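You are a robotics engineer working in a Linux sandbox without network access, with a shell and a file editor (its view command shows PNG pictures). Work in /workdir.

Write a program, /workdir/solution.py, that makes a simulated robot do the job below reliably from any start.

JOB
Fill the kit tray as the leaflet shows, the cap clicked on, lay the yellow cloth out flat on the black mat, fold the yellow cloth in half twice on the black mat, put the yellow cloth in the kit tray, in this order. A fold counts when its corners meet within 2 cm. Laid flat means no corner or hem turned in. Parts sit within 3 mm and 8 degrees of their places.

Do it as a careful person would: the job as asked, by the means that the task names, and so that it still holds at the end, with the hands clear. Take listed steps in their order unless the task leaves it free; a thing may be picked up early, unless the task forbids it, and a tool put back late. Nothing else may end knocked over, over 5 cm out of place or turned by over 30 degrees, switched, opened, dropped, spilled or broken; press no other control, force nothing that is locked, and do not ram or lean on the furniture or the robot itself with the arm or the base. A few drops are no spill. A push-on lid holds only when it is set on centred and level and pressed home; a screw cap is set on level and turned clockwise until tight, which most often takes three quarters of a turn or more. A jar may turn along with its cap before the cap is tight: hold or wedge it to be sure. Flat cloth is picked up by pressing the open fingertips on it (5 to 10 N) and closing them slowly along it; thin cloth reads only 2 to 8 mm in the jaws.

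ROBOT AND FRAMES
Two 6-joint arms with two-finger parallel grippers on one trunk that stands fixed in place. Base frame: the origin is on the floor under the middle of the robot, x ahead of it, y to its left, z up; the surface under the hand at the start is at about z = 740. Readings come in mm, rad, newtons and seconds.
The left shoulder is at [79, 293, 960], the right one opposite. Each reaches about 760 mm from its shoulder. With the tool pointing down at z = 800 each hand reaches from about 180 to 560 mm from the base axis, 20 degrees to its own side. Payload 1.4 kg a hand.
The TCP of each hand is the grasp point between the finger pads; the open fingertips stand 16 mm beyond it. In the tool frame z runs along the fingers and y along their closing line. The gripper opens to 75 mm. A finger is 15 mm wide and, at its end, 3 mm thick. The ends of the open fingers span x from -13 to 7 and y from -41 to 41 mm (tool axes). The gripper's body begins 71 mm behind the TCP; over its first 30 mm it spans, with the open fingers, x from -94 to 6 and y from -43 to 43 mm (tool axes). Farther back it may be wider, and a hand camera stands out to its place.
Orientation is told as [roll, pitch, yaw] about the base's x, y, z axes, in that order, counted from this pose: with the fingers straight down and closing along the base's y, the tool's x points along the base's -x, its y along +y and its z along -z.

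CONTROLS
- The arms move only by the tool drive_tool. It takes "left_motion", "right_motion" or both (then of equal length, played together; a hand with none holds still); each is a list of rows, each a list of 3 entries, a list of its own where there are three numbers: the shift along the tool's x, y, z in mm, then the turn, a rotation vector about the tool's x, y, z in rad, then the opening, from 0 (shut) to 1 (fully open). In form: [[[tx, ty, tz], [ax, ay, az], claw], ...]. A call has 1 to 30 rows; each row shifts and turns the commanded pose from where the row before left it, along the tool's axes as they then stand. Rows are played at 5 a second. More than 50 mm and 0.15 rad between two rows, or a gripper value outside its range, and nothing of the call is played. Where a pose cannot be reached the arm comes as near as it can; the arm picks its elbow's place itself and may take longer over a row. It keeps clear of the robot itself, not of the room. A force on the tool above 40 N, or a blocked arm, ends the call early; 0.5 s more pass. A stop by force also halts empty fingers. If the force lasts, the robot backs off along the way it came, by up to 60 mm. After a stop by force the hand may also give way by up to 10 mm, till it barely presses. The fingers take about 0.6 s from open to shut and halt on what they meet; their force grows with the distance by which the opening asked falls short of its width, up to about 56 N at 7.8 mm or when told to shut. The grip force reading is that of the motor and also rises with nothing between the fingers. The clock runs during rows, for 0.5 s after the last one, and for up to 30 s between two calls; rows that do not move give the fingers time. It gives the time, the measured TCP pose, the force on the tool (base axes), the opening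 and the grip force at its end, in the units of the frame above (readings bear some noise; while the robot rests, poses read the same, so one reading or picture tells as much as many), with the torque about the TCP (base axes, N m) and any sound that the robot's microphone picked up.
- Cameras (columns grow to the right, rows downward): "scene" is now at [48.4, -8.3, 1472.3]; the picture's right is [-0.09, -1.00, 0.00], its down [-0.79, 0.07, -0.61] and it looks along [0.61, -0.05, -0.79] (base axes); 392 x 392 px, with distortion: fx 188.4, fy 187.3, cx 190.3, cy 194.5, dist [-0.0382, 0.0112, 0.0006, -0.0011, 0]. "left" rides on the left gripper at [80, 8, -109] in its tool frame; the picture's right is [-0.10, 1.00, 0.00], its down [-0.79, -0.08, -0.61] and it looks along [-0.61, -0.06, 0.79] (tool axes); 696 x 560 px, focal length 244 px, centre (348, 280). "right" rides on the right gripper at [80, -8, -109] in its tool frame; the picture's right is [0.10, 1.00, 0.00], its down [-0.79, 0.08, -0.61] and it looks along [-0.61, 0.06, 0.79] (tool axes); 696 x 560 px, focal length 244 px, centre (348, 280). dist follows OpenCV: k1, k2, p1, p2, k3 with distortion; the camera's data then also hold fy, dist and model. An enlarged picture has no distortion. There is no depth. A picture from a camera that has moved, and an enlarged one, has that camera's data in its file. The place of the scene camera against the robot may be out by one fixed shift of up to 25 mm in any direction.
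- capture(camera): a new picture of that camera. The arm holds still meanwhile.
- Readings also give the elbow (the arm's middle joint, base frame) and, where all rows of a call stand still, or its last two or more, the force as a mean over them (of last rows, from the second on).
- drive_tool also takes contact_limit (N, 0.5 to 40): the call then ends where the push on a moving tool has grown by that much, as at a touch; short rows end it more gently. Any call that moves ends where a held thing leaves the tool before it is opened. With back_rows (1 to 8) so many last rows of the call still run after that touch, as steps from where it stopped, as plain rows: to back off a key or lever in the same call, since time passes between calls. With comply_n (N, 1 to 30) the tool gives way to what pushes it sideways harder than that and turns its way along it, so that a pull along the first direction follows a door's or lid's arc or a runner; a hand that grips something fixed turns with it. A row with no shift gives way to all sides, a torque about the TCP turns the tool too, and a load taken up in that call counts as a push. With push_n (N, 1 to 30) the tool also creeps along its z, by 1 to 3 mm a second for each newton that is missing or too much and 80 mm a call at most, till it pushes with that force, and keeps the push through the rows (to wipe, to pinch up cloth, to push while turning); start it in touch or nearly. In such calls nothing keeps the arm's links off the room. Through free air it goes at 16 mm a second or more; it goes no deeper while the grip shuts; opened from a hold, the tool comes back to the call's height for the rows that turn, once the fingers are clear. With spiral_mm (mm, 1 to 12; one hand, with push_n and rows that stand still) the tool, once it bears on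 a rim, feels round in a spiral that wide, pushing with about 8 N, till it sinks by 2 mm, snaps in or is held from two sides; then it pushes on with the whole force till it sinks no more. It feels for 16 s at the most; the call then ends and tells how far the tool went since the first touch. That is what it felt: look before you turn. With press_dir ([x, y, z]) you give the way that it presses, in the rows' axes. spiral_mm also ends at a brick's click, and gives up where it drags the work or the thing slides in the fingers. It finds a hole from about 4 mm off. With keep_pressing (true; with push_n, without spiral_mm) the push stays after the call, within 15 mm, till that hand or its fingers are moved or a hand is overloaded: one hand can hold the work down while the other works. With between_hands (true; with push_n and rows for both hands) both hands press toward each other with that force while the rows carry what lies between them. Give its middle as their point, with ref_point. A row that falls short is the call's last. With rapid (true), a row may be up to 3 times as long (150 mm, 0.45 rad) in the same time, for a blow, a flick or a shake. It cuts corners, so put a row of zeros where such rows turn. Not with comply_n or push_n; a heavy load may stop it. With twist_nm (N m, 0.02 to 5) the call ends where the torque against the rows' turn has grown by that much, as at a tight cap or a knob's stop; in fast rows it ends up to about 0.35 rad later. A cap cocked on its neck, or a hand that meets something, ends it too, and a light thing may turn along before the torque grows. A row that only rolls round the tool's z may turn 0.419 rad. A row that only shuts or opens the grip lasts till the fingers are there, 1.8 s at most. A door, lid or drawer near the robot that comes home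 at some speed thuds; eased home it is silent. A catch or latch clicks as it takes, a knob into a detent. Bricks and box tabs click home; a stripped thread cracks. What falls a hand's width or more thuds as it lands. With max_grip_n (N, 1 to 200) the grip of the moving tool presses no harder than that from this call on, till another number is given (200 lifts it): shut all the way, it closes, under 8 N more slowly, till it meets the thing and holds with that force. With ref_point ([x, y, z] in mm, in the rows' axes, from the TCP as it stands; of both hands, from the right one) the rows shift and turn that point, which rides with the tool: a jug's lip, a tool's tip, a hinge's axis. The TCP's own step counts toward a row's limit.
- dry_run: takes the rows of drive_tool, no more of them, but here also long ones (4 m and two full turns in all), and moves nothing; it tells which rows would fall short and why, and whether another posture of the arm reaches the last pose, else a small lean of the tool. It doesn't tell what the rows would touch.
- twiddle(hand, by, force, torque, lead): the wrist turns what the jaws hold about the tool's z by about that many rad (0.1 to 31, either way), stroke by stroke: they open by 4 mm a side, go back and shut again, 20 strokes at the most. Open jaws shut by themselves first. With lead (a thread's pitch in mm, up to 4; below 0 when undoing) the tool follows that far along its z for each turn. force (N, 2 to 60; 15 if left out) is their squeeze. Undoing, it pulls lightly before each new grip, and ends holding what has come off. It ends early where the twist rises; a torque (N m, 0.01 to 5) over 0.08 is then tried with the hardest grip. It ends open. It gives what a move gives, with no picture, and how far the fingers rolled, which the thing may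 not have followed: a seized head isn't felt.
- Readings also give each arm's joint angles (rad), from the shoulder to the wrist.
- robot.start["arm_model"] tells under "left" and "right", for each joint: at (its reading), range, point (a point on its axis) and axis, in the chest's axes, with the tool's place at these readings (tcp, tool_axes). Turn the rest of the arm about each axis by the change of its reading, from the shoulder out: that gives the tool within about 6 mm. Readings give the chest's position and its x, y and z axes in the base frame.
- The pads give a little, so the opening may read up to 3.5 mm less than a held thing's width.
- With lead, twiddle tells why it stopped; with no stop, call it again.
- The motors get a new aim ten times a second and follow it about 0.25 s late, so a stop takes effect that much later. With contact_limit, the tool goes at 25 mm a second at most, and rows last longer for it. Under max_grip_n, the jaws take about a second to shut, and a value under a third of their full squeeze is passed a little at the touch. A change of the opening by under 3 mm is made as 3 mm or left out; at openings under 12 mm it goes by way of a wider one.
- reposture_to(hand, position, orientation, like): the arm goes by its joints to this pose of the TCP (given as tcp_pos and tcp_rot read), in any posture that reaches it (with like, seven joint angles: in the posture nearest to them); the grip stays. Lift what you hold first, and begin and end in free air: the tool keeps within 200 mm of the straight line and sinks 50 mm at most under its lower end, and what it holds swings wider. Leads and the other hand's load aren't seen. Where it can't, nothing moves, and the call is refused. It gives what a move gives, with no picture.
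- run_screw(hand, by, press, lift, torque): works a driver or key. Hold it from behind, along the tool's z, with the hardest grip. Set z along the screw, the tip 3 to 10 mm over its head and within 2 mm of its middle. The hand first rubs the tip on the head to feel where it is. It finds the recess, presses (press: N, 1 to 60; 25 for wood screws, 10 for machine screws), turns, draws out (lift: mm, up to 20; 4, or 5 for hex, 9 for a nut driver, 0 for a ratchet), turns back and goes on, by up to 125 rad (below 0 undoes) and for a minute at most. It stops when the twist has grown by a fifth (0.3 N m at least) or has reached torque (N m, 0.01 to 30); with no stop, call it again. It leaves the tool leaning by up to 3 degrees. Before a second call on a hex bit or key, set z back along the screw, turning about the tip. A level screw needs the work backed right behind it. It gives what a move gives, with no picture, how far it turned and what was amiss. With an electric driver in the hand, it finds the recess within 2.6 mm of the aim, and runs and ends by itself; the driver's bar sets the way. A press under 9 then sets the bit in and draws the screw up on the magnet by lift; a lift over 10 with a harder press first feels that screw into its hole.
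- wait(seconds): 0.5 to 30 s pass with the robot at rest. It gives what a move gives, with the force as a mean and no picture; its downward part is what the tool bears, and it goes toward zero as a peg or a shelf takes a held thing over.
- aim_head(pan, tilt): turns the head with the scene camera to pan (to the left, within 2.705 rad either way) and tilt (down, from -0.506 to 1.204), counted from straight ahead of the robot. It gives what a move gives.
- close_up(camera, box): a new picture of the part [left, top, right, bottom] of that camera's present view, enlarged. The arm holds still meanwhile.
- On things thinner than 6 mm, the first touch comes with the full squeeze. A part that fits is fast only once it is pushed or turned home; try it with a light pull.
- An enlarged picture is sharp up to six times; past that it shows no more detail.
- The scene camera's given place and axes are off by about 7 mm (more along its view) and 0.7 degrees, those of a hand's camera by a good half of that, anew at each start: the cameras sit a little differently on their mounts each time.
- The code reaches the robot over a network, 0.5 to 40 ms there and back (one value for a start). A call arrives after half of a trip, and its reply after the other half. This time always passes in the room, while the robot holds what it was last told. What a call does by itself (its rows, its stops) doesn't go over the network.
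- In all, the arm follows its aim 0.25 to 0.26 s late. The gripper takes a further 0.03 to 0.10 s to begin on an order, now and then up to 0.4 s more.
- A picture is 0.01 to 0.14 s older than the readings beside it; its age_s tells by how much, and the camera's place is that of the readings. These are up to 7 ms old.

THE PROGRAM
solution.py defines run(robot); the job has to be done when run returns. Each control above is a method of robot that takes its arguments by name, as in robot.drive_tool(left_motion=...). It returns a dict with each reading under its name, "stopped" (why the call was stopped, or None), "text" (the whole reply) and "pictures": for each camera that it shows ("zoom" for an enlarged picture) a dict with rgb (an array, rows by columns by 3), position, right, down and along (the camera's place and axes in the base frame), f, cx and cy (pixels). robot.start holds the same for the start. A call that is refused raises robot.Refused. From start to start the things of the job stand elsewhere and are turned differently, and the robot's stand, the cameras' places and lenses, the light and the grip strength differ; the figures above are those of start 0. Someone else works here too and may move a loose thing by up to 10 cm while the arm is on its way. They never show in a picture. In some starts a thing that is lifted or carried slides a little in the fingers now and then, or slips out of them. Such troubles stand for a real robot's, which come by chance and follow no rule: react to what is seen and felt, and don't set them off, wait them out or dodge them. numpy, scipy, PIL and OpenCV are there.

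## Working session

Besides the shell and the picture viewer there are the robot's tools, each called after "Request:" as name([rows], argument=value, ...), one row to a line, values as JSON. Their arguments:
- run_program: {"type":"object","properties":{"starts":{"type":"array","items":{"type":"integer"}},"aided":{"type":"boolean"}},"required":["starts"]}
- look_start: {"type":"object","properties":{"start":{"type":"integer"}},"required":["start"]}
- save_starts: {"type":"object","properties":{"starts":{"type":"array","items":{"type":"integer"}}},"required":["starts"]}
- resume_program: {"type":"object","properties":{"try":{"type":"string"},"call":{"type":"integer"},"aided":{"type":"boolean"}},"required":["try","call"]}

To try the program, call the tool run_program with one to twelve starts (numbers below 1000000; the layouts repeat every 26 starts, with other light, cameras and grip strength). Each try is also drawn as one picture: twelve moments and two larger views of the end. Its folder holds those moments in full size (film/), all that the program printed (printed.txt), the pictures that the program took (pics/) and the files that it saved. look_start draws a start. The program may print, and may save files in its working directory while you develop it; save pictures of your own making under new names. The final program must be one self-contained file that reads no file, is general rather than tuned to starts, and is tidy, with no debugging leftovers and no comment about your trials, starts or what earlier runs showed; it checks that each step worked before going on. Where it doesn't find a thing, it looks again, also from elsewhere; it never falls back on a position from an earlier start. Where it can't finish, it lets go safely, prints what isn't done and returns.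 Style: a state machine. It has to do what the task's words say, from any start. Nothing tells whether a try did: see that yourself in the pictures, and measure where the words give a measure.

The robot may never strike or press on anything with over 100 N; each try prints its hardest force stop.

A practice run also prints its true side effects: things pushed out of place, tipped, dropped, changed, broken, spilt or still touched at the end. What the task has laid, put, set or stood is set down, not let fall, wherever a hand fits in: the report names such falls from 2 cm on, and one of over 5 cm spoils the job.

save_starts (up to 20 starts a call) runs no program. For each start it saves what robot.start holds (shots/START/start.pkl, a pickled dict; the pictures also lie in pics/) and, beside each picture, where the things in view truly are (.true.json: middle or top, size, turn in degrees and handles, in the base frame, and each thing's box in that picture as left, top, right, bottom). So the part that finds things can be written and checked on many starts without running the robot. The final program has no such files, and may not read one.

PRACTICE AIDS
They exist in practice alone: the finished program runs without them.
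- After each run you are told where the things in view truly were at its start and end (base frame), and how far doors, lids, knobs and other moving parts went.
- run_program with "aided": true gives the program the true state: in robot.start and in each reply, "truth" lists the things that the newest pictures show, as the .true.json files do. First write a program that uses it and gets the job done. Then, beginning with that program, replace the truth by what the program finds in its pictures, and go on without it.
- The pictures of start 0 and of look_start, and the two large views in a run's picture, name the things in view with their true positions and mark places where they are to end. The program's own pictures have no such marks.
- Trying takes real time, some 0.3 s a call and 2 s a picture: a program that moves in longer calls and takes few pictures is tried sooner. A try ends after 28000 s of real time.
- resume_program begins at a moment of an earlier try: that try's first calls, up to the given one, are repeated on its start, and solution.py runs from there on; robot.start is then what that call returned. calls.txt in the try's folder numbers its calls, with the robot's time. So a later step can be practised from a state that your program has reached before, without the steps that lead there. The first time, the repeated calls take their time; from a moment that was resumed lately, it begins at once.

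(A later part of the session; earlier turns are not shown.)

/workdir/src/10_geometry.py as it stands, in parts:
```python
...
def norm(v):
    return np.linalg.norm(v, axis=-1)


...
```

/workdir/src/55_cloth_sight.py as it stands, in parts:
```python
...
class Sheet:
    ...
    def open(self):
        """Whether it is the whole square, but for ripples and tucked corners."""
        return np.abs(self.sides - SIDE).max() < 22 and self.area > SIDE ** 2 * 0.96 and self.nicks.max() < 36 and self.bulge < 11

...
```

View /workdir/view/a.png

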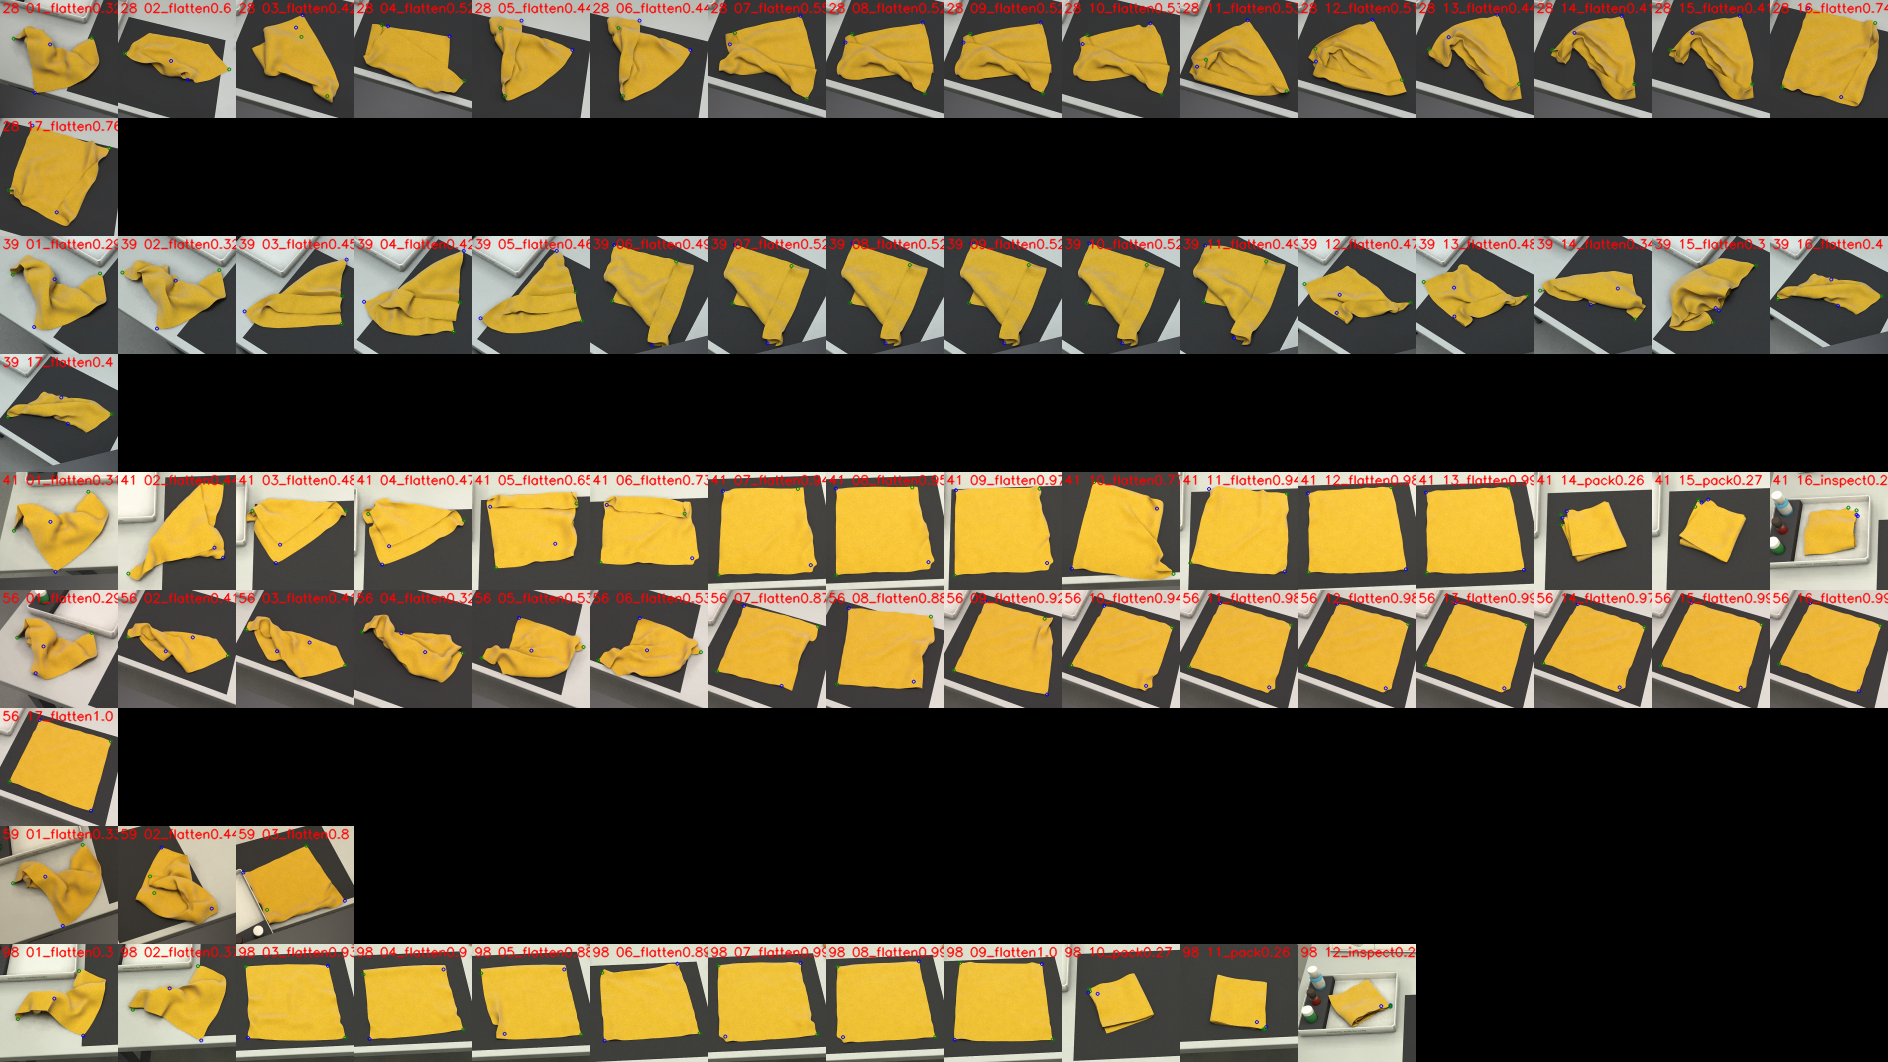

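```bash
cd /workdir; ls runs/*/d[0-9]*.pkl | wc -l; python3 - <<'P'
import json, glob, numpy as np
np.set_printoptions(suppress=True, linewidth=200)
for n in range(26):
    for f in sorted(glob.glob(f'shots/{n}/pics/*scene*.true.json')):
        T=json.load(open(f)); T=T if isinstance(T,list) else T.get('things',T)
        c=[t for t in T if t['name']=='yellow cloth']
        if c:
            C=np.array(c[0]['own_corners']); 
            print(n, C[:,:2].round().astype(int).tolist(), (C[:,2]-740).round(), [round(np.linalg.norm(C[i,:2]-C[j,:2])) for i,j in ((0,1),(1,2),(2,3),(3,0),(0,2),(1,3))], round(np.degrees(np.arctan2(*(C[2]-C[3])[1::-1]))))
P
python3 - <<'P'
import cv2, glob, numpy as np
ims=[cv2.imread(glob.glob(f'/workdir/runs/170_start{s}/s01*.png')[0]) for s in (28,39,41,56,59,98)]
ims=[cv2.resize(i,(420,420)) for i in ims]
cv2.imwrite('/workdir/view/b.png', np.vstack([np.hstack(ims[:3]),np.hstack(ims[3:])]))
P
```

```text
371
0 [[366, 262], [384, 178], [425, 74], [253, 154]] [2. 1. 1. 1.] [86, 112, 190, 156, 197, 133] -25
1 [[271, 496], [249, 396], [366, 311], [185, 366]] [ 2.  1.  1. -2.] [102, 145, 189, 156, 208, 71] -17
2 [[306, 419], [317, 324], [365, 231], [192, 308]] [2. 1. 1. 0.] [96, 105, 189, 159, 197, 126] -24
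3 [[552, 140], [493, 66], [445, -36], [396, 139]] [  1.   1.   1. -31.] [95, 113, 182, 156, 206, 121] -74
4 [[367, 542], [368, 466], [448, 373], [295, 443]] [2. 1. 1. 1.] [76, 123, 168, 122, 187, 77] -25
5 [[587, 171], [556, 87], [583, 16], [401, 45]] [ 1.  1. 32.  1.] [90, 76, 184, 225, 155, 161] -9
6 [[559, 138], [511, 64], [462, -26], [440, -30]] [1. 1. 1. 3.] [88, 102, 22, 206, 191, 118] 10
7 [[338, 202], [330, 124], [381, 16], [203, 104]] [ 1.  1. 12.  1.] [78, 119, 199, 167, 191, 129] -26
8 [[311, 114], [366, 36], [449, 2], [270, -38]] [1. 1. 5. 1.] [95, 90, 183, 157, 178, 121] 13
9 [[337, 211], [381, 118], [454, 47], [262, 69]] [2. 1. 1. 1.] [103, 102, 193, 161, 201, 129] -7
10 [[359, 304], [362, 214], [427, 120], [256, 195]] [1. 1. 1. 1.] [90, 114, 187, 150, 196, 108] -24
11 [[311, 295], [350, 210], [435, 157], [251, 135]] [1. 1. 1. 1.] [94, 100, 185, 171, 186, 124] 7
12 [[353, 307], [361, 215], [421, 116], [245, 197]] [1. 1. 1. 1.] [92, 116, 194, 154, 203, 117] -25
13 [[529, 198], [495, 108], [487, 7], [389, 159]] [1. 1. 1. 1.] [96, 101, 181, 145, 196, 118] -57
14 [[320, 298], [368, 220], [449, 172], [278, 156]] [ 1.  1. 17.  1.] [92, 94, 172, 148, 180, 110] 5
15 [[285, 370], [304, 293], [376, 214], [193, 265]] [4. 1. 1. 0.] [79, 107, 190, 140, 181, 114] -16
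16 [[581, 169], [512, 98], [483, -9], [422, 170]] [2. 1. 1. 1.] [99, 111, 189, 159, 203, 115] -71
17 [[339, 642], [315, 533], [382, 456], [211, 513]] [3. 1. 1. 1.] [112, 102, 180, 182, 191, 106] -18
18 [[540, 176], [476, 121], [435, 14], [390, 172]] [1. 1. 1. 1.] [84, 115, 164, 150, 193, 100] -74
19 [[553, 234], [548, 151], [476, 151], [473, 224]] [ 1.  1. 70.  2.] [83, 72, 73, 81, 113, 105] -88
20 [[392, 246], [444, 163], [518, 105], [342, 87]] [ 1.  1. 17.  1.] [98, 94, 177, 167, 189, 127] 6
21 [[348, 327], [361, 231], [416, 147], [237, 207]] [ 1.  1.  1. -2.] [97, 100, 189, 163, 192, 126] -19
22 [[301, 165], [338, 75], [399, 17], [236, 42]] [ 1.  1. 21.  1.] [97, 84, 165, 139, 178, 107] -9
23 [[423, 237], [435, 137], [498, 65], [335, 93]] [ 1.  1. 18.  1.] [101, 96, 165, 169, 188, 109] -10
24 [[583, 151], [522, 90], [537, -35], [412, 116]] [ 1.  1. 25.  1.] [86, 126, 196, 175, 192, 113] -50
25 [[579, 260], [522, 176], [499, 85], [429, 244]] [  2.   1.   1. -30.] [102, 94, 174, 151, 192, 115] -66
```

View /workdir/view/b.png

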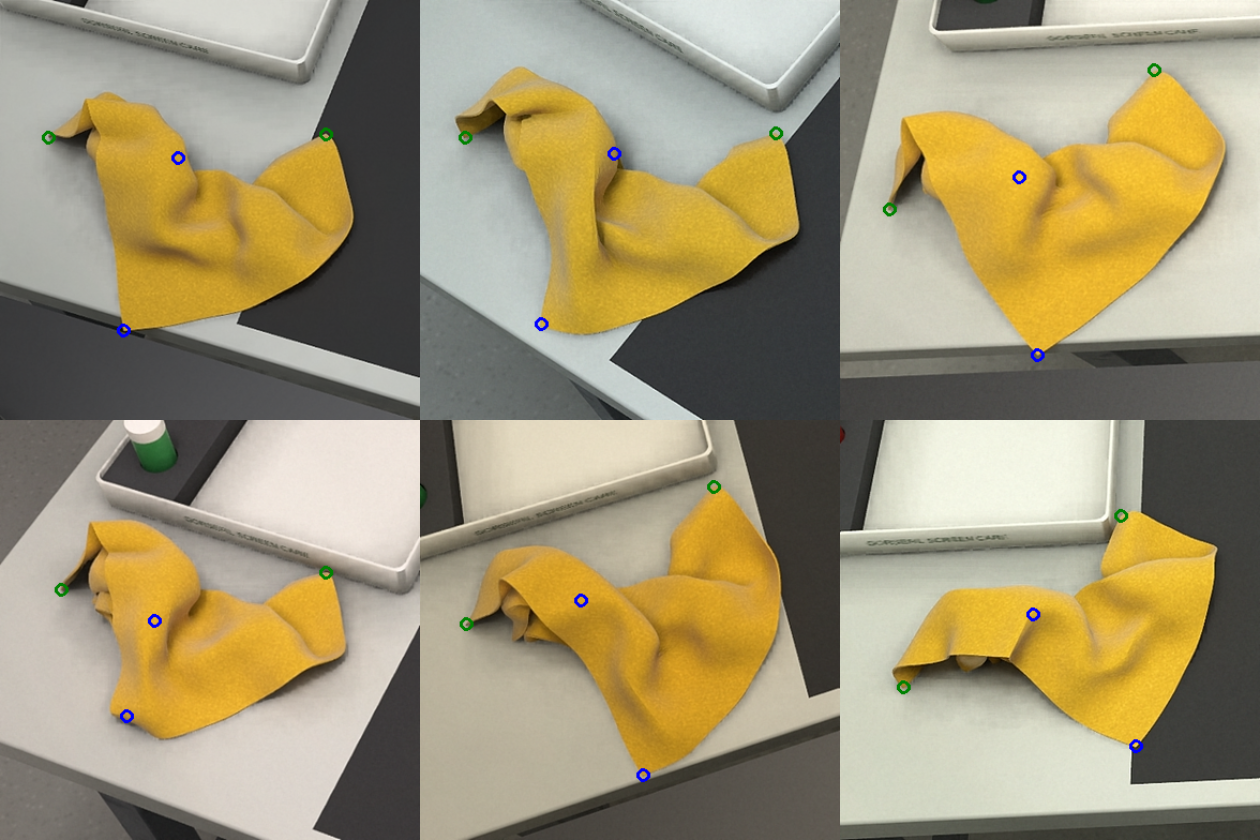

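View /workdir/runs/170_start59/film.png

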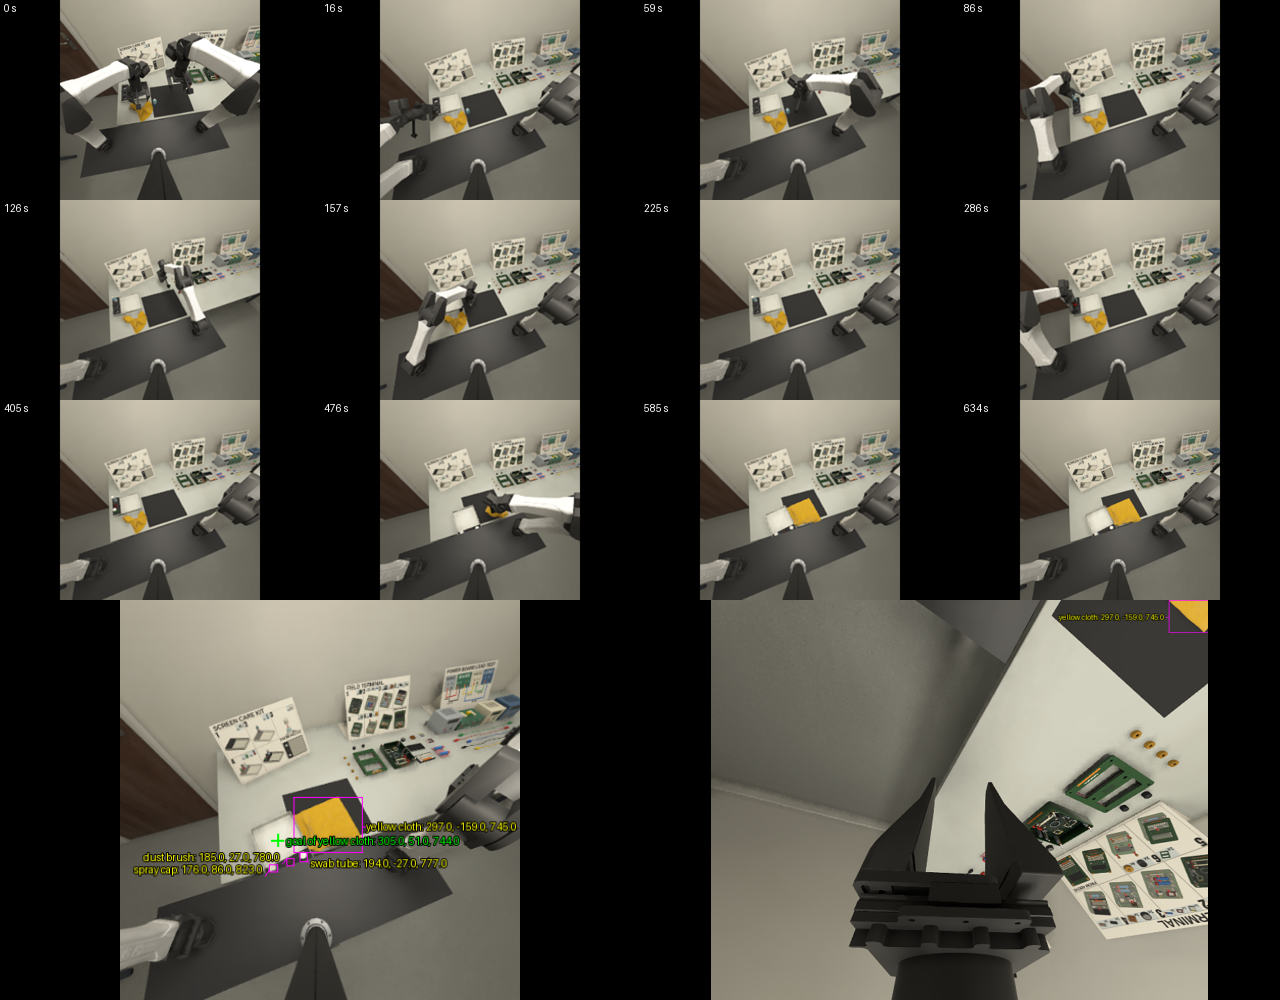

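```bash
cd /workdir; sed -n '350,378p' runs/170_start59/spy.txt | cut -c1-230; ls runs/170_start59/pics | tail -n +1 | awk -F_ '$1>=349 && $1<=380' | grep png | tr '\n' ' '; ls runs/170_start59/film
```

```text
350 417.2 drive_tool {'left_motion': 28, 'right_motion': 28}   [[351.4, 164.8, 816.5], 41.8, [0.0, 0.3, 1.6], [235.1, 101.8, 824.5], 41.7, [-3.4, -4.7, 1.6]]
351 None capture {'camera': 'left'}   []
352 418.6 drive_tool {'left_motion': 4}   [[376.4, 107.7, 807.0], 41.8, [-2.0, 1.1, 0.9]]
353 419.5 drive_tool {'left_motion': 2}   [[385.2, 103.1, 782.5], 41.9, [-1.9, 1.6, 3.5]]
354 420.2 drive_tool {'left_motion': 1}   [[386.1, 104.6, 780.6], 41.9, [-0.4, -0.9, 4.5]]
355 420.9 drive_tool {'left_motion': 1}   [[379.1, 106.4, 775.0], 41.9, [1.8, -0.5, 3.0]]
356 421.6 drive_tool {'left_motion': 1}   [[374.4, 109.3, 771.9], 41.8, [0.0, -1.6, 3.0]]
357 422.8 drive_tool {'left_motion': 3}   [[379.0, 106.8, 764.2], 41.8, [-0.8, 0.6, 2.9]]
358 423.9 drive_tool {'left_motion': 3}   [[378.5, 107.5, 761.4], 41.8, [-1.1, 0.5, 9.9]]
359 426.7 drive_tool {'left_motion': 8}   [[380.0, 105.5, 761.8], 3.2, [0.5, -0.1, 7.7]]
360 427.6 drive_tool {'left_motion': 2}   [[378.2, 107.1, 763.3], 2.8, [1.1, -0.6, -1.8]]
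361 None capture {'camera': 'right'}   []
362 428.8 drive_tool {'right_motion': 3}   [[271.7, 56.7, 811.2], 41.7, [-0.4, 0.4, 2.6]]
363 429.7 drive_tool {'right_motion': 2}   [[271.7, 57.7, 777.8], 41.7, [-0.4, 0.3, 2.2]]
364 430.8 drive_tool {'right_motion': 3}   [[272.3, 60.3, 765.8], 41.7, [0.3, 0.0, 1.8]]
365 431.9 drive_tool {'right_motion': 3}   [[271.4, 59.6, 763.3], 41.7, [-0.6, -1.1, 8.1]]
366 435.0 drive_tool {'left_motion': 8, 'right_motion': 8}   [[356.6, 98.8, 764.2], 2.6, [2.5, -0.4, -4.6], [273.2, 62.5, 763.2], 2.1, [-1.4, -0.3, 5.6]]
367 435.9 drive_tool {'right_motion': 2}   [[270.8, 58.2, 768.6], 2.1, [-2.7, -2.4, -0.2]]
368 437.5 drive_tool {'left_motion': 5, 'right_motion': 5}   [[349.1, 107.1, 824.2], 2.6, [3.5, -0.5, -6.9], [273.8, 54.5, 839.3], 2.1, [2.1, 2.7, -2.9]]
369 443.7 drive_tool {'left_motion': 27, 'right_motion': 27}   [[352.0, -140.2, 1040.8], 2.6, [-2.4, 8.7, -6.8], [366.6, -238.1, 1038.8], 1.9, [5.8, 0.0, 3.3]]
370 447.3 drive_tool {'left_motion': 15, 'right_motion': 15}   [[569.9, -109.0, 1039.4], 2.6, [1.3, -2.7, -1.0], [574.3, -266.0, 1041.4], 2.0, [-10.3, 2.2, -4.2]]
371 448.4 drive_tool {'left_motion': 3, 'right_motion': 3}   [[569.9, -108.9, 1039.0], 2.6, [-0.5, 0.8, -1.8], [574.3, -266.0, 1041.5], 2.0, [-5.7, 0.6, -1.8]]
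372 None capture {'camera': 'scene'}   []
373 455.2 drive_tool {'left_motion': 30, 'right_motion': 30}   [[340.4, -116.8, 813.6], 8.4, [3.9, 4.2, 3.9], [292.5, -262.4, 787.2], 1.9, [3.1, -0.4, -1.7]]
374 456.8 drive_tool {'left_motion': 5, 'right_motion': 5}   [[337.9, -119.2, 809.4], 15.7, [14.5, -4.6, 9.1], [255.2, -260.7, 773.9], 1.9, [2.2, 0.0, -0.6]]
375 457.9 drive_tool {'left_motion': 3, 'right_motion': 3}   [[337.2, -120.0, 804.5], 16.1, [11.8, -0.8, 12.6], [252.2, -260.7, 763.7], 1.9, [-2.5, -1.0, 4.0]]
376 459.0 drive_tool {'left_motion': 3, 'right_motion': 3}   [[335.5, -119.8, 790.8], 17.5, [13.3, -1.1, 11.3], [252.4, -260.9, 762.8], 1.9, [0.4, -0.7, 5.4]]
377 461.1 drive_tool {'left_motion': 8, 'right_motion': 8}   [[254.7, -127.3, 775.7], 49.9, [5.5, -3.2, 5.1], [254.6, -282.4, 761.5], 49.6, [-1.3, 1.7, 3.2]]
378 462.1 drive_tool {'left_motion': 1, 'right_motion': 1}   [[245.7, -125.4, 778.1], 49.8, [0.1, 2.1, 1.7], [258.0, -285.5, 763.3], 49.7, [1.6, -0.3, -2.2]]
358_zoom.png 359_zoom.png 361_zoom.png 363_zoom.png 378_zoom.png 379_zoom.png 00_0s.png
01_16s.png
02_59s.png
03_86s.png
04_126s.png
05_157s.png
06_225s.png
07_286s.png
08_405s.png
09_476s.png
10_585s.png
11_634s.png
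```

```bash
cd /workdir; cat src/30_rig.py | sed -n 1,300p
```

```text
# ---------------------------------------------------------------- both arms and the cameras

class Rig:
    """Moves the arms to true poses and takes pictures whose camera poses are true."""

    def __init__(self, robot):
        self.robot = robot
        self.arms = [Arm(name, robot.start) for name in HANDS]
        self.left, self.right = self.arms
        self.reply, self.snaps = robot.start, 0
        self.mat = None
        self.scene = robot.start["pictures"]["scene"]
        self.scene_error = np.zeros(6)
        self.obstacles = {}
        self.variety, self.chance = 0.0, np.random.default_rng(0)

    def varied(self, costs):
        """Costs with some chance in them after a failure, so that the next attempt goes another way."""
        return costs + self.variety * self.chance.random(np.shape(costs))

    def other(self, arm):
        return self.right if arm is self.left else self.left

    def heard(self, reply):
        self.reply = reply
        self.snaps += "snap" in reply["text"] or "click" in reply["text"]
        for arm in self.arms:
            arm.update(reply)
        return reply

    def play(self, paths, claws=None, **options):
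        """Drive along paths of joint readings of equal length; True if the call ran to its end."""
        count = len(next(iter(paths.values())))
        for first in range(0, count, 30):
            motions = {}
            for arm, path in paths.items():
                claw = np.broadcast_to((claws or {}).get(arm, arm.claw), count)
                motions[arm.name + "_motion"] = [arm.row_to(*row) for row in list(zip(path, claw))[first:first + 30]]
            reply = self.heard(self.robot.drive_tool(**motions, **options))
            short = "out of reach" in reply["text"]
            if reply["stopped"] or short or "push_n" in options or "comply_n" in options:
                for arm in paths:
                    arm.rest_here()
            if short:
                self.sync(*paths)
            if reply["stopped"] or short:
                return False
        return True

    def sync(self, *arms):
        """In free air, give the robot an absolute aim so that its commanded pose is known again."""
        for arm in arms:
            if arm.in_step:
                continue
            position, axes = arm.chain(arm.aim)[:2]
            angles = Rotation.from_matrix(axes @ TOOL_DOWN).as_euler("xyz")
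            like = np.zeros(7)
            like[arm.joints] = arm.aim
            try:
                self.heard(self.robot.reposture_to(hand=arm.name, position=position.tolist(),
                                                   orientation=angles.tolist(), like=like.tolist()))
            except self.robot.Refused:
                continue
            arm.command, arm.lead, arm.in_step = (position, axes), np.zeros(6), not self.reply["stopped"]

    @staticmethod
    def joint_path(arm, poses):
        path = []
        for pose in poses:
            q = arm.reach(pose, -0.02)
            if q is None:
                raise Trouble(f"the {arm.name} hand cannot reach {np.round(pose[0])}")
            path.append(q)
        return path

    def move(self, goals, step=20.0, claws=None, **options):
        """Move hands in straight lines through their lists of poses, in step with each other."""
        poses = {arm: [] for arm in goals}
        starts = {arm: arm.goal for arm in goals}
        for ends in zip(*goals.values()):
            twists = {arm: twist_between(starts[arm], end) for arm, end in zip(goals, ends)}
            count = max(max(norm(t[:3]) / step, norm(t[3:]) / min(0.105, step / 150)) for t in twists.values())
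            count = max(int(np.ceil(count)), 1)
            for arm, end in zip(goals, ends):
                poses[arm] += [shifted(starts[arm], twists[arm] * (i + 1) / count) for i in range(count)]
                starts[arm] = end
        return self.play({arm: self.joint_path(arm, poses[arm]) for arm in goals}, claws, **options)

    def line(self, arm, *poses, step=20.0, claw=None, **options):
        return self.move({arm: poses}, step, None if claw is None else {arm: claw}, **options)

    def shift(self, arm, offset, **options):
        position, axes = arm.goal
        return self.line(arm, (position + offset, axes), **options)

    def grip(self, claws, rows=4, **options):
        return self.play({arm: [arm.aim] * rows for arm in claws}, claws, **options)

    def settle(self, *arms, within=2.0):
        """Lead the joints on until friction no longer keeps the hands off their aims."""
        for _ in range(4):
            off = [arm for arm in arms if norm(arm.pose[0] - arm.goal[0]) > within]
            for arm in off:
                arm.lead = arm.lead + np.clip(arm.aim - arm.q, -0.02, 0.02)
            if not off or not self.play({arm: [arm.aim] for arm in off}):
                return

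    def swing_path(self, arm, start, end, step):
        """A path by the joints that sinks no lower than the line between its ends."""
        heights = [arm.true_chain(q)[0][2] for q in (start, end)]
        for count in itertools.count(1):
            path = [start + (end - start) * i / count for i in range(count + 1)]
            poses = [arm.chain(q)[:2] for q in path]
            twists = np.array([twist_between(a, b) for a, b in zip(poses, poses[1:])])
            if norm(twists[:, :3]).max() < step and norm(twists[:, 3:]).max() < 0.105:
                break
        for i in range(1, count):
            position, axes = arm.true_chain(path[i])[:2]
            lack = heights[0] + (heights[1] - heights[0]) * i / count - position[2]
            raised = arm.reach((position + UP * lack, axes), -0.02) if lack > 0 else None
            path[i] = path[i] if raised is None else raised
        return path[1:]

    @staticmethod
    def raised(arm, q, rise):
        """Joint readings with the hand higher by rise, and drawn in as far as that takes."""
        position, axes = arm.true_chain(q)[:2]
        inward = np.r_[unit(arm.base - position[:2]), 0]
        lifted = (arm.reach((position + UP * rise + inward * pull, axes), 0.0) for pull in np.arange(0, 2 * rise, 15))
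        return next((found for found in lifted if found is not None), q)

    def route(self, arm, end, step, gap):
        """A path by the joints on which the hand and its load keep clear of what stands about."""
        best = (-np.inf, None)
        for first, last in sorted(itertools.product((0, 50, 100, 160), repeat=2), key=sum):
            stops = [arm.aim, self.raised(arm, arm.aim, first), self.raised(arm, end, last), end]
            path = [q for a, b in zip(stops, stops[1:]) if a is not b for q in self.swing_path(arm, a, b, step)] or [end]
            dense = np.linspace([arm.aim] + path[:-1], path, 4).swapaxes(0, 1).reshape(-1, 6)
            positions, axes = map(np.array, zip(*(arm.true_chain(q)[:2] for q in dense)))
            gaps = self.clearance(positions, axes, gap=gap, load=arm.load)
            from_ends = [gaps[i] - 4 + 0.15 * norm(positions - positions[i]) for i in (0, -1)]
            spare = (gaps - np.minimum(np.min(from_ends, 0), 22)).min()
            if spare > best[0]:
                best = (spare, path)
            if spare >= 0:
                break
        return best[1]

    def in_turns(self, left, right):
        """The two arms' paths, with pauses where they would come too near each other; None if there is no way."""
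        balls = [[arm.balls(*arm.true_chain(q)[:2]) for q in path] for arm, path in zip(self.arms, (left, right))]
        gaps = np.array([[ball_gap(a, b) for b in balls[1]] for a in balls[0]])
        least = min(20.0, gaps[0, 0] - 3, gaps[-1, -1] - 3)
        ways = {(0, 0): []}
        for i, j in zip(*np.nonzero(gaps >= least)):
            before = [ways[cell] for cell in ((i - 1, j), (i, j - 1), (i - 1, j - 1)) if cell in ways]
            if before:
                ways[i, j] = min(before, key=len) + [(i, j)]
        way = ways.get((len(left) - 1, len(right) - 1))
        return way and {self.left: [left[i] for i, _ in way], self.right: [right[j] for _, j in way]}

    def swing(self, goals, step=34.0, claws=None):
        """Take hands through free air to joint readings."""
        self.sync(*goals)
        gaps = {arm: max(arm.gap, (claws or {}).get(arm, 0) * FULL_GAP) for arm in goals}
        paths = self.in_turns(*[[arm.aim] + (self.route(arm, goals[arm], step, gaps[arm]) if arm in goals else [])
                                for arm in self.arms])
        if paths is None:
            raise Trouble("the arms are in each other's way")
        if not self.play({arm: paths[arm] for arm in goals}, claws):
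            raise Trouble("an arm was stopped on its way: " + str(self.reply["stopped"]))
        for arm in goals:
            lag = np.clip(arm.aim - arm.q, -0.01, 0.01) * arm.lead / arm.friction
            arm.friction = np.clip(arm.friction + 0.15 * lag * arm.in_step, 0.001, 0.03)

    def park(self, *arms):
        """Swing the arms out to their sides, high above the bench."""
        for _ in range(4):
            try:
                return self.swing(dict.fromkeys(arms, np.array([-1.15, -0.1, 1.8, 1.35, 1.57, 0.0])))
            except Trouble:
                for arm in arms:
                    self.edge_away(arm)
        raise Trouble("the arms do not get clear of the work")

    def edge_away(self, arm):
        """Take a hand a short way to where it has more room."""
        (position, axes), other = arm.goal, self.other(arm)
        positions = position + 30 * np.stack(grid([-1, 0, 1], [-1, 0, 1], [0, 1]), -1)
        turns = np.tile(axes, (len(positions), 1, 1))
        gaps = ball_gap(arm.balls(positions, turns), other.balls(*other.goal)), self.clearance(positions, turns, gap=arm.gap)
        room = np.minimum(gaps, 60).sum(0) - 1000 * (arm.rough_joints(positions, turns)[1] < 0.05)
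        self.line(arm, (positions[room.argmax()], axes), step=10)

    def clearance(self, positions, axes, ignore=(), skim=0.0, gap=None, load=()):
        """For any number of hand poses, how far the hand keeps from the bench, the trunk and what stands about.

        The bench counts as lower by skim. The fingertips count only if their gap is given."""
        hand = np.vstack([Arm.HAND if gap is None else Arm.hand_balls(gap), *load])
        centres = positions[..., None, :] + hand[:, :3] @ np.swapaxes(axes, -1, -2)
        beam = self.shelf().max(0)
        gaps = [centres[..., 2] - TABLE_Z + skim, norm(np.maximum(centres - beam, 0)[..., ::2]), norm(centres[..., :2]) - 90]
        gaps += [norm(centres[..., :2] - arm.base) - 75 for arm in self.arms]
        for name, (frame, half, height) in self.obstacles.items():
            if name not in ignore:
                beyond = np.concatenate([np.abs(frame.local(centres)) - half, centres[..., 2:] - TABLE_Z - height], -1)
                gaps.append(norm(np.maximum(beyond, 0)))
        return (np.min(gaps, 0) - hand[:, 3]).min(-1)

    def allows(self, arm, positions, axes, room=0.12, clear=12.0, **options):
        positions = np.broadcast_to(positions, axes.shape[:-1])
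        good = np.array(arm.rough_joints(positions, axes)[1] > room)
        good[good] = self.clearance(positions[good], axes[good], **options) > clear
        return good

    def hand_view(self, arm, box=None):
        if box is None:
            view = View(self.robot.capture(camera=arm.name)["pictures"][arm.name])
        else:
            view = View(self.robot.close_up(camera=arm.name, box=[int(v) for v in box])["pictures"]["zoom"])
        view.q = arm.joints_in(view)
        arm.place(view)
        for part in arm.fingers(arm.gap):
            view.hide(view.hand[0] + part @ view.hand[1].T, view.f * 0.012)
        return view

    def hand_zoom(self, arm, points, margin=6):
        """A picture of a hand's camera, enlarged round these points."""
        whole = arm.lens
        pixels = whole.project(points, arm.camera(arm.pose))
        size = np.array(whole.gray.shape[::-1])
        half = size / 2 * np.clip(((np.ptp(pixels, axis=0) + 2 * margin) / size).max(), 1 / 6, 1)
        middle = np.clip((pixels.min(0) + pixels.max(0)) / 2, half, size - half)
        return self.hand_view(arm, np.rint(np.r_[middle - half, middle + half]))

    def peek(self, points):
        """A picture of these points from the hand's camera that can look down on them best, or None."""
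        middle, draw, options = points.mean(0), self.chance.uniform, []
        for arm in self.arms:
            positions = at(middle[:2] + draw(-220, 220, (6000, 2)), 0) + UP * draw(110, 260, (6000, 1))
            axes = hand_axes(draw(-np.pi, np.pi, 6000), draw(0, 0.9, 6000), draw(-np.pi, np.pi, 6000))
            eyes, lenses = arm.camera((positions, axes))
            local = (points - eyes[:, None]) @ lenses
            u, v = np.moveaxis(local[..., :2] / np.maximum(local[..., 2:], 1), -1, 0)
            good = ((np.abs(u) < 1.2) & (v > -1.05) & (v < -0.05)).all(1) & (eyes[:, 0] > self.shelf(40)[:, 0].max())
            good[good] = self.allows(arm, positions[good], axes[good], 0.15, 30, gap=FULL_GAP)
            costs = norm(eyes - middle) / 300 + 2 * norm(unit(eyes - middle)[:, :2])
            options += [(costs[i], arm, (positions[i], axes[i])) for i in np.flatnonzero(good)]
        if not options:
            return None
        _, arm, pose = min(options, key=lambda option: option[0])
        self.swing({arm: self.joint_path(arm, [pose])[0]})
        view = self.hand_view(arm)
        self.park(arm)
        return view

    def learn_from(self, arm, views, slack):
        """Fit the arm's calibration anew to the mat's edges in these pictures."""
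        turns = np.vstack([np.zeros(3), np.eye(3), -np.eye(3)]) * slack
        arm.sightings = []
        for view in views:
            arm.place(view)
            fits = [fit_to_mat(view, self.mat, slack, np.r_[0, 0, 0, turn]) for turn in turns]
            camera, information, counts = max(fits, key=lambda fit: fit[2].sum())
            if np.sum(counts >= 10) >= 3 and counts.sum() >= 70:
                arm.note(view.q, camera, information)
        arm.refit()

    def aim_head(self, xy):
        offset = at(xy) - self.scene["position"]
        self.heard(self.robot.aim_head(pan=heading(offset), tilt=float(np.arctan2(-offset[2], norm(offset[:2])))))
        self.scene = self.robot.capture(camera="scene")["pictures"]["scene"]

    def scene_view(self, points=None):
        """An undistorted picture of the scene camera, enlarged round these points."""
        whole = View(self.scene)
        size = np.array(whole.gray.shape[::-1])
        box = np.r_[0, 0, size]
        if points is not None:
            pixels = whole.project(points, shifted((whole.position, whole.axes), self.scene_error))
            half = np.clip(np.ptp(pixels, axis=0).max() / 2 + 2, size.min() / 12, size.min() / 2)
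            middle = np.clip((pixels.min(0) + pixels.max(0)) / 2, half, size - half)
            box = np.r_[middle - half, middle + half]
        view = View(self.robot.close_up(camera="scene", box=[int(round(v)) for v in box])["pictures"]["zoom"])
        view.position, view.axes = shifted((view.position, view.axes), self.scene_error)
        for arm in self.arms:
            for hull in arm.hulls():
                view.hide(hull)
        view.hide(self.shelf(12))
        return view

    def shelf(self, margin=0):
        """Corners of the beam that carries the two arms."""
        shift = np.mean([arm.error[12:15] for arm in self.arms], 0)
        top = self.left.point[0, 2] - 20
        return shift + np.array(list(itertools.product([-120, 160 + margin], [-420, 420], [top - 60, top])))

    def locate_mat(self):
        """Find the mat with the scene camera and calibrate that camera on it."""
```

```bash
cd /workdir; for s in 28 39 56 41 98; do echo == $s; grep -i "reach\|stopped" runs/170_start$s/spy.txt | cut -c1-420; done; sed -n 1,40p dev/dbg.py | cut -c1-220; cat src/20_arm.py | sed -n 1,40p
```

```text
== 28
279 349.8 drive_tool {'left_motion': 4, 'right_motion': 4}  left hand out of reach, approached as far as the arm can: row 4 (row 4: the arm would meet the other arm; short by 4.0 mm and 0.035 rad) [[264.4, 139.0, 773.8], 1.8, [-2.7, 1.8, 2.1], [259.7, 3.0, 778.4], 2.1, [-3.5, -3.1, 1.7]]
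378 516.0 drive_tool {'left_motion': 8} stopped in row 4 (left hand): the held thing left the tool; the commanded pose is now the measured one stopped in row 4 (left hand): the held thing left the tool; the commanded pose is now the measured one [[489.7, 139.8, 760.8], 22.0, [2.6, 0.0, 1.5]]
448 613.5 drive_tool {'left_motion': 8} stopped in row 7 (left hand): the held thing left the tool; the commanded pose is now the measured one stopped in row 7 (left hand): the held thing left the tool; the commanded pose is now the measured one [[413.9, 25.0, 755.8], 7.0, [3.2, -1.6, 0.3]]
472 643.7 drive_tool {'left_motion': 8} stopped in row 7 (left hand): the held thing left the tool; the commanded pose is now the measured one stopped in row 7 (left hand): the held thing left the tool; the commanded pose is now the measured one [[368.4, 165.7, 760.4], 2.8, [2.8, -1.6, 0.7]]
587 834.0 drive_tool {'right_motion': 1}  right hand out of reach, approached as far as the arm can: row 1 (row 1: the arm would meet the other arm; short by 23.0 mm and 0.035 rad) [[250.1, 5.2, 765.7], 1.8, [2.3, 2.4, -3.6]]
656 939.7 drive_tool {'left_motion': 8} stopped in row 7 (left hand): the held thing left the tool; the commanded pose is now the measured one stopped in row 7 (left hand): the held thing left the tool; the commanded pose is now the measured one [[316.7, 1.4, 758.1], 7.7, [0.2, -0.4, -0.5]]
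== 39
371 441.8 drive_tool {'left_motion': 1}  left hand out of reach, approached as far as the arm can: row 1 (row 1: the arm would meet the other arm; short by 4.0 mm and 0.017 rad) [[511.7, 120.1, 775.4], 41.7, [-0.2, -0.2, 2.3]]
373 443.4 drive_tool {'left_motion': 3}  left hand out of reach, approached as far as the arm can: row 2 (row 2: the arm would meet the other arm; short by 6.0 mm and 0.0 rad) [[512.7, 120.0, 773.8], 41.7, [-4.4, 1.8, 2.0]]
427 531.5 drive_tool {'right_motion': 2}  right hand out of reach, approached as far as the arm can: row 1 (row 1: the arm would meet the other arm; short by 10.0 mm and 0.017 rad) [[343.6, -55.7, 763.5], 1.8, [1.1, 0.8, 2.9]]
496 658.5 drive_tool {'left_motion': 4, 'right_motion': 4}  left hand out of reach, approached as far as the arm can: row 4 (row 4: the arm would meet the robot's body; short by 11.0 mm and 0.0 rad) [[190.1, -121.7, 795.0], 50.4, [-0.6, 0.6, -1.7], [334.8, -265.3, 800.8], 50.1, [-0.5, -0.1, -1.6]]
598 822.0 drive_tool {'right_motion': 3}  right hand out of reach, approached as far as the arm can: row 3 (row 3: the arm would meet the other arm; short by 4.0 mm and 0.0 rad) [[298.2, -126.5, 760.3], 42.3, [-0.7, 0.5, 1.3]]
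601 826.4 drive_tool {'left_motion': 30}  left hand out of reach, approached as far as the arm can: row 1 (row 1: the arm would meet the other arm; short by 19.0 mm and 0.0 rad) [[438.4, -107.6, 771.2], 44.7, [5.8, -5.9, -3.1]]
603 827.8 drive_tool {'left_motion': 6}  left hand out of reach, approached as far as the arm can: row 1 (row 1: the arm would meet the other arm; short by 5.0 mm and 0.0 rad) [[440.5, -103.4, 771.2], 44.7, [-1.3, -0.1, -0.8]]
605 829.5 drive_tool {'left_motion': 30}  left hand out of reach, approached as far as the arm can: row 1 (row 1: the arm would meet the other arm; short by 23.0 mm and 0.017 rad) [[439.4, -103.9, 774.7], 44.7, [7.8, -8.8, -0.6]]
607 831.0 drive_tool {'left_motion': 6}  left hand out of reach, approached as far as the arm can: row 1 (row 1: the arm would meet the other arm; short by 8.0 mm and 0.017 rad) [[440.4, -101.4, 774.1], 44.7, [-4.8, 2.0, -1.9]]
609 832.7 drive_tool {'left_motion': 30}  left hand out of reach, approached as far as the arm can: row 1 (row 1: the arm would meet the other arm; short by 29.0 mm and 0.017 rad) [[439.0, -100.3, 775.1], 44.7, [-2.6, 3.7, -1.3]]
611 834.1 drive_tool {'left_motion': 6}  left hand out of reach, approached as far as the arm can: row 1 (row 1: the arm would meet the other arm; short by 9.0 mm and 0.017 rad) [[439.7, -99.5, 775.2], 44.7, [1.6, -2.6, -1.0]]
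613 835.8 drive_tool {'left_motion': 30}  left hand out of reach, approached as far as the arm can: row 1 (row 1: the arm would meet the other arm; short by 29.0 mm and 0.017 rad) [[437.8, -98.8, 775.5], 44.7, [-2.2, 2.4, -0.3]]
615 837.3 drive_tool {'left_motion': 6}  left hand out of reach, approached as far as the arm can: row 1 (row 1: the arm would meet the other arm; short by 12.0 mm and 0.017 rad) [[438.8, -97.9, 776.4], 44.7, [6.6, -5.9, -0.9]]
617 839.0 drive_tool {'left_motion': 30, 'right_motion': 30}  left hand out of reach, approached as far as the arm can: row 1 (row 1: the arm would meet the other arm; short by 31.0 mm and 0.017 rad) [[437.7, -97.5, 776.9], 44.7, [1.8, -3.5, -1.0], [312.0, -149.0, 771.8], 42.3, [-0.4, -0.3, -2.0]]
620 841.4 drive_tool {'left_motion': 6}  left hand out of reach, approached as far as the arm can: row 2 (row 2: the arm would meet the other arm; short by 7.0 mm and 0.0 rad) [[442.5, -92.4, 781.6], 44.7, [-2.6, 2.1, -0.9]]
== 56
== 41
598 861.8 drive_tool {'left_motion': 8, 'right_motion': 8} stopped in row 7 (left hand): the held thing left the tool; the commanded pose is now the measured one stopped in row 7 (left hand): the held thing left the tool; the commanded pose is now the measured one [[377.3, 29.6, 761.1], 8.2, [0.6, -0.6, 0.5], [377.4, -187.3, 762.9], 7.6, [-0.3, -0.7, 0.1]]
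== 98
554 796.9 drive_tool {'left_motion': 8, 'right_motion': 8} stopped in row 7 (left hand): the held thing left the tool; the commanded pose is now the measured one stopped in row 7 (left hand): the held thing left the tool; the commanded pose is now the measured one [[490.0, 32.9, 759.8], 7.0, [1.8, -1.6, 1.4], [474.3, -185.2, 757.5], 7.4, [1.6, -0.7, 0.0]]
627 934.6 drive_tool {'left_motion': 4}  left hand out of reach, approached as far as the arm can: row 3 (row 3: the arm would meet the robot's body; short by 19.0 mm and 0.052 rad) [[372.2, 5.3, 760.2], 28.0, [0.3, 0.5, 4.3]]

import pickle, time, os
np.set_printoptions(linewidth=200, suppress=True, precision=2)
_LOG = []
def log(*a):
    with open('log.txt', 'a') as f:
        print(*a, file=f)
def save_state(rig, name, **extra):
    pickle.dump(dict(arms=[{k: v for k, v in a.__dict__.items() if k != 'lens'} for a in rig.arms], mat=(rig.mat.xy, rig.mat.yaw), scene=rig.scene, scene_error=rig.scene_error, **extra), open(name, 'wb'))
def load_state(robot, name):
    d = pickle.load(open(name, 'rb')); rig = Rig.__new__(Rig); rig.robot = robot; rig.arms = []
    for a in d['arms']:
        arm = Arm.__new__(Arm); arm.__dict__.update(a); arm.measure_links(); arm.load = np.empty((0, 4)); arm.lens = View(pickle.load(open('/workdir/shots/%d/start.pkl' % int(name.split('start')[-1].split('/')[0]), 'rb')
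    rig.left, rig.right = rig.arms; rig.mat = Frame(*d['mat']); rig.scene = d['scene']; rig.scene_error = d['scene_error']; rig.reply = robot.start; rig.snaps = 0; rig.obstacles = {}; rig.variety, rig.chance = 0.0, np.ra
    return rig, d
def vdump(v):
    d = dict(v.__dict__); d['rgb'] = v.rgb.astype(np.uint8); d.pop('gray'); d = {k: x for k, x in d.items() if k in ('rgb','f','centre','position','axes','hidden','hand','q')}
    return d
def vload(d):
    v = View.__new__(View); v.__dict__.update(d); v.rgb = v.rgb.astype(np.float32); v.gray = v.rgb.mean(2); return v
def truth_frame(rig, truth):
    m = [t for t in truth if t['name'] == 'black mat'][0]
    F = Frame(m['top'][:2], np.radians(m['yaw'] + 90))
    return lambda p: np.concatenate([rig.mat.world(F.local(np.array(p, float))), np.array(p, float)[..., 2:]], -1)
def thing(truth, name, key='centre'):
    return next((t for t in truth if t['name'] == name and key in t), None)
class Spy:
    """logs every call with whatever its reply says beyond the readings"""
    def __init__(s, robot): s._r = robot; s.start = robot.start; s.Refused = robot.Refused; s.n = 0; s.truth = None
    def __getattr__(s, name):
        fn = getattr(s._r, name)
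        def call(**kw):
            rep = fn(**kw); s.n += 1
            keys = ('clock', 'left_', 'right_', 'chest', 'head pan', 'truth')
            txt = ' | '.join(l for l in rep.get('text', '').split('\n') if l.strip() and not l.startswith(keys))
            a = {k: (len(v) if k.endswith('motion') else v) for k, v in kw.items() if k != 'press_dir'}
            with open('spy.txt', 'a') as f:
                print(s.n, rep.get('clock'), name, a, rep.get('stopped') or '', ' | '.join(t for t in txt.split(' | ') if 'joints allow' not in t)[:600] if name not in ('capture', 'close_up') else '', [rep.get(h + k) for
            return rep
        return call

# ---------------------------------------------------------------- one arm

class Arm:
    """An arm's kinematics, with the errors of its readings as they are learnt from pictures."""

    # Joint offsets, give of the joints under the hand's weight, the arm's mount, the camera's mount.
    USUAL = np.r_[np.zeros(6), 0, 0.02, 0.03, 0.11, 0.11, 0, np.zeros(12)]
    SPREAD = np.r_[0.015, 0.015, 0.025, 0.05, 0.03, 0.07, 1e-4, 0.015, 0.02, 0.04, 0.05, 0.03,
                   20, 20, 8, 0.015, 0.02, 0.02, 5, 4, 5, 0.008, 0.008, 0.008]
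    PLAY = np.r_[[0.8] * 3, [0.002] * 3]
    STIFFNESS = np.array([80, 80, 80, 20, 20, 20]) * 1000.0
    # Balls (x, y, z, radius in the tool's axes) that cover the hand behind its fingertips, and its camera.
    HAND = np.array([[-20, -20, -45, 26], [-20, 20, -45, 26], [-18, -24, -88, 30], [-18, 24, -88, 30],
                     [-68, -24, -88, 30], [-68, 24, -88, 30], [-44, 0, -130, 38], [-44, 0, -170, 38], [-44, 0, -225, 40],
                     [10, 0, -135, 16], [45, 0, -125, 16], [84, 0, -114, 21]], float)
    FINGER = np.array([[-9, 2, 10, 7], [1, 2, 10, 7], [-16, 4, -8, 9], [-1, 4, -8, 9], [-25, 6, -28, 11], [-4, 6, -28, 11],
                       [-34, 9, -50, 15], [-8, 9, -50, 15]], float)

    def __init__(self, name, start):
        model = start["arm_model"][name]
        self.name, self.side = name, 1 if name == "left" else -1
        self.joints = [i for i, axis in enumerate(model["axis"]) if any(axis)]
        chest = np.array(start["chest position"], float)
        self.axis = unit(np.array(model["axis"])[self.joints])
        self.point = np.array(model["point"])[self.joints] + chest
        self.home = np.array(model["at"])[self.joints]
        self.limits = np.array(model["range"])[self.joints]
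        self.rest = (np.array(model["tcp"]) + chest, Rotation.from_matrix(np.array(model["tool_axes"]).T).as_matrix())
        self.base = self.point[0, :2]
        self.measure_links()
        self.error = self.USUAL.copy()
        self.doubt = np.diag(self.SPREAD ** 2)
        self.sightings, self.tip_rays = [], None
        self.q = self.home.copy()
        self.update(start)
        self.lens = View(start["pictures"][name])
        position, axes = self.reading
        self.mount = (axes.T @ (self.lens.position - position), axes.T @ self.lens.axes)
        self.friction = np.array([3.0, 11.0, 7.0, 5.0, 6.0, 4.0]) / 1000
```

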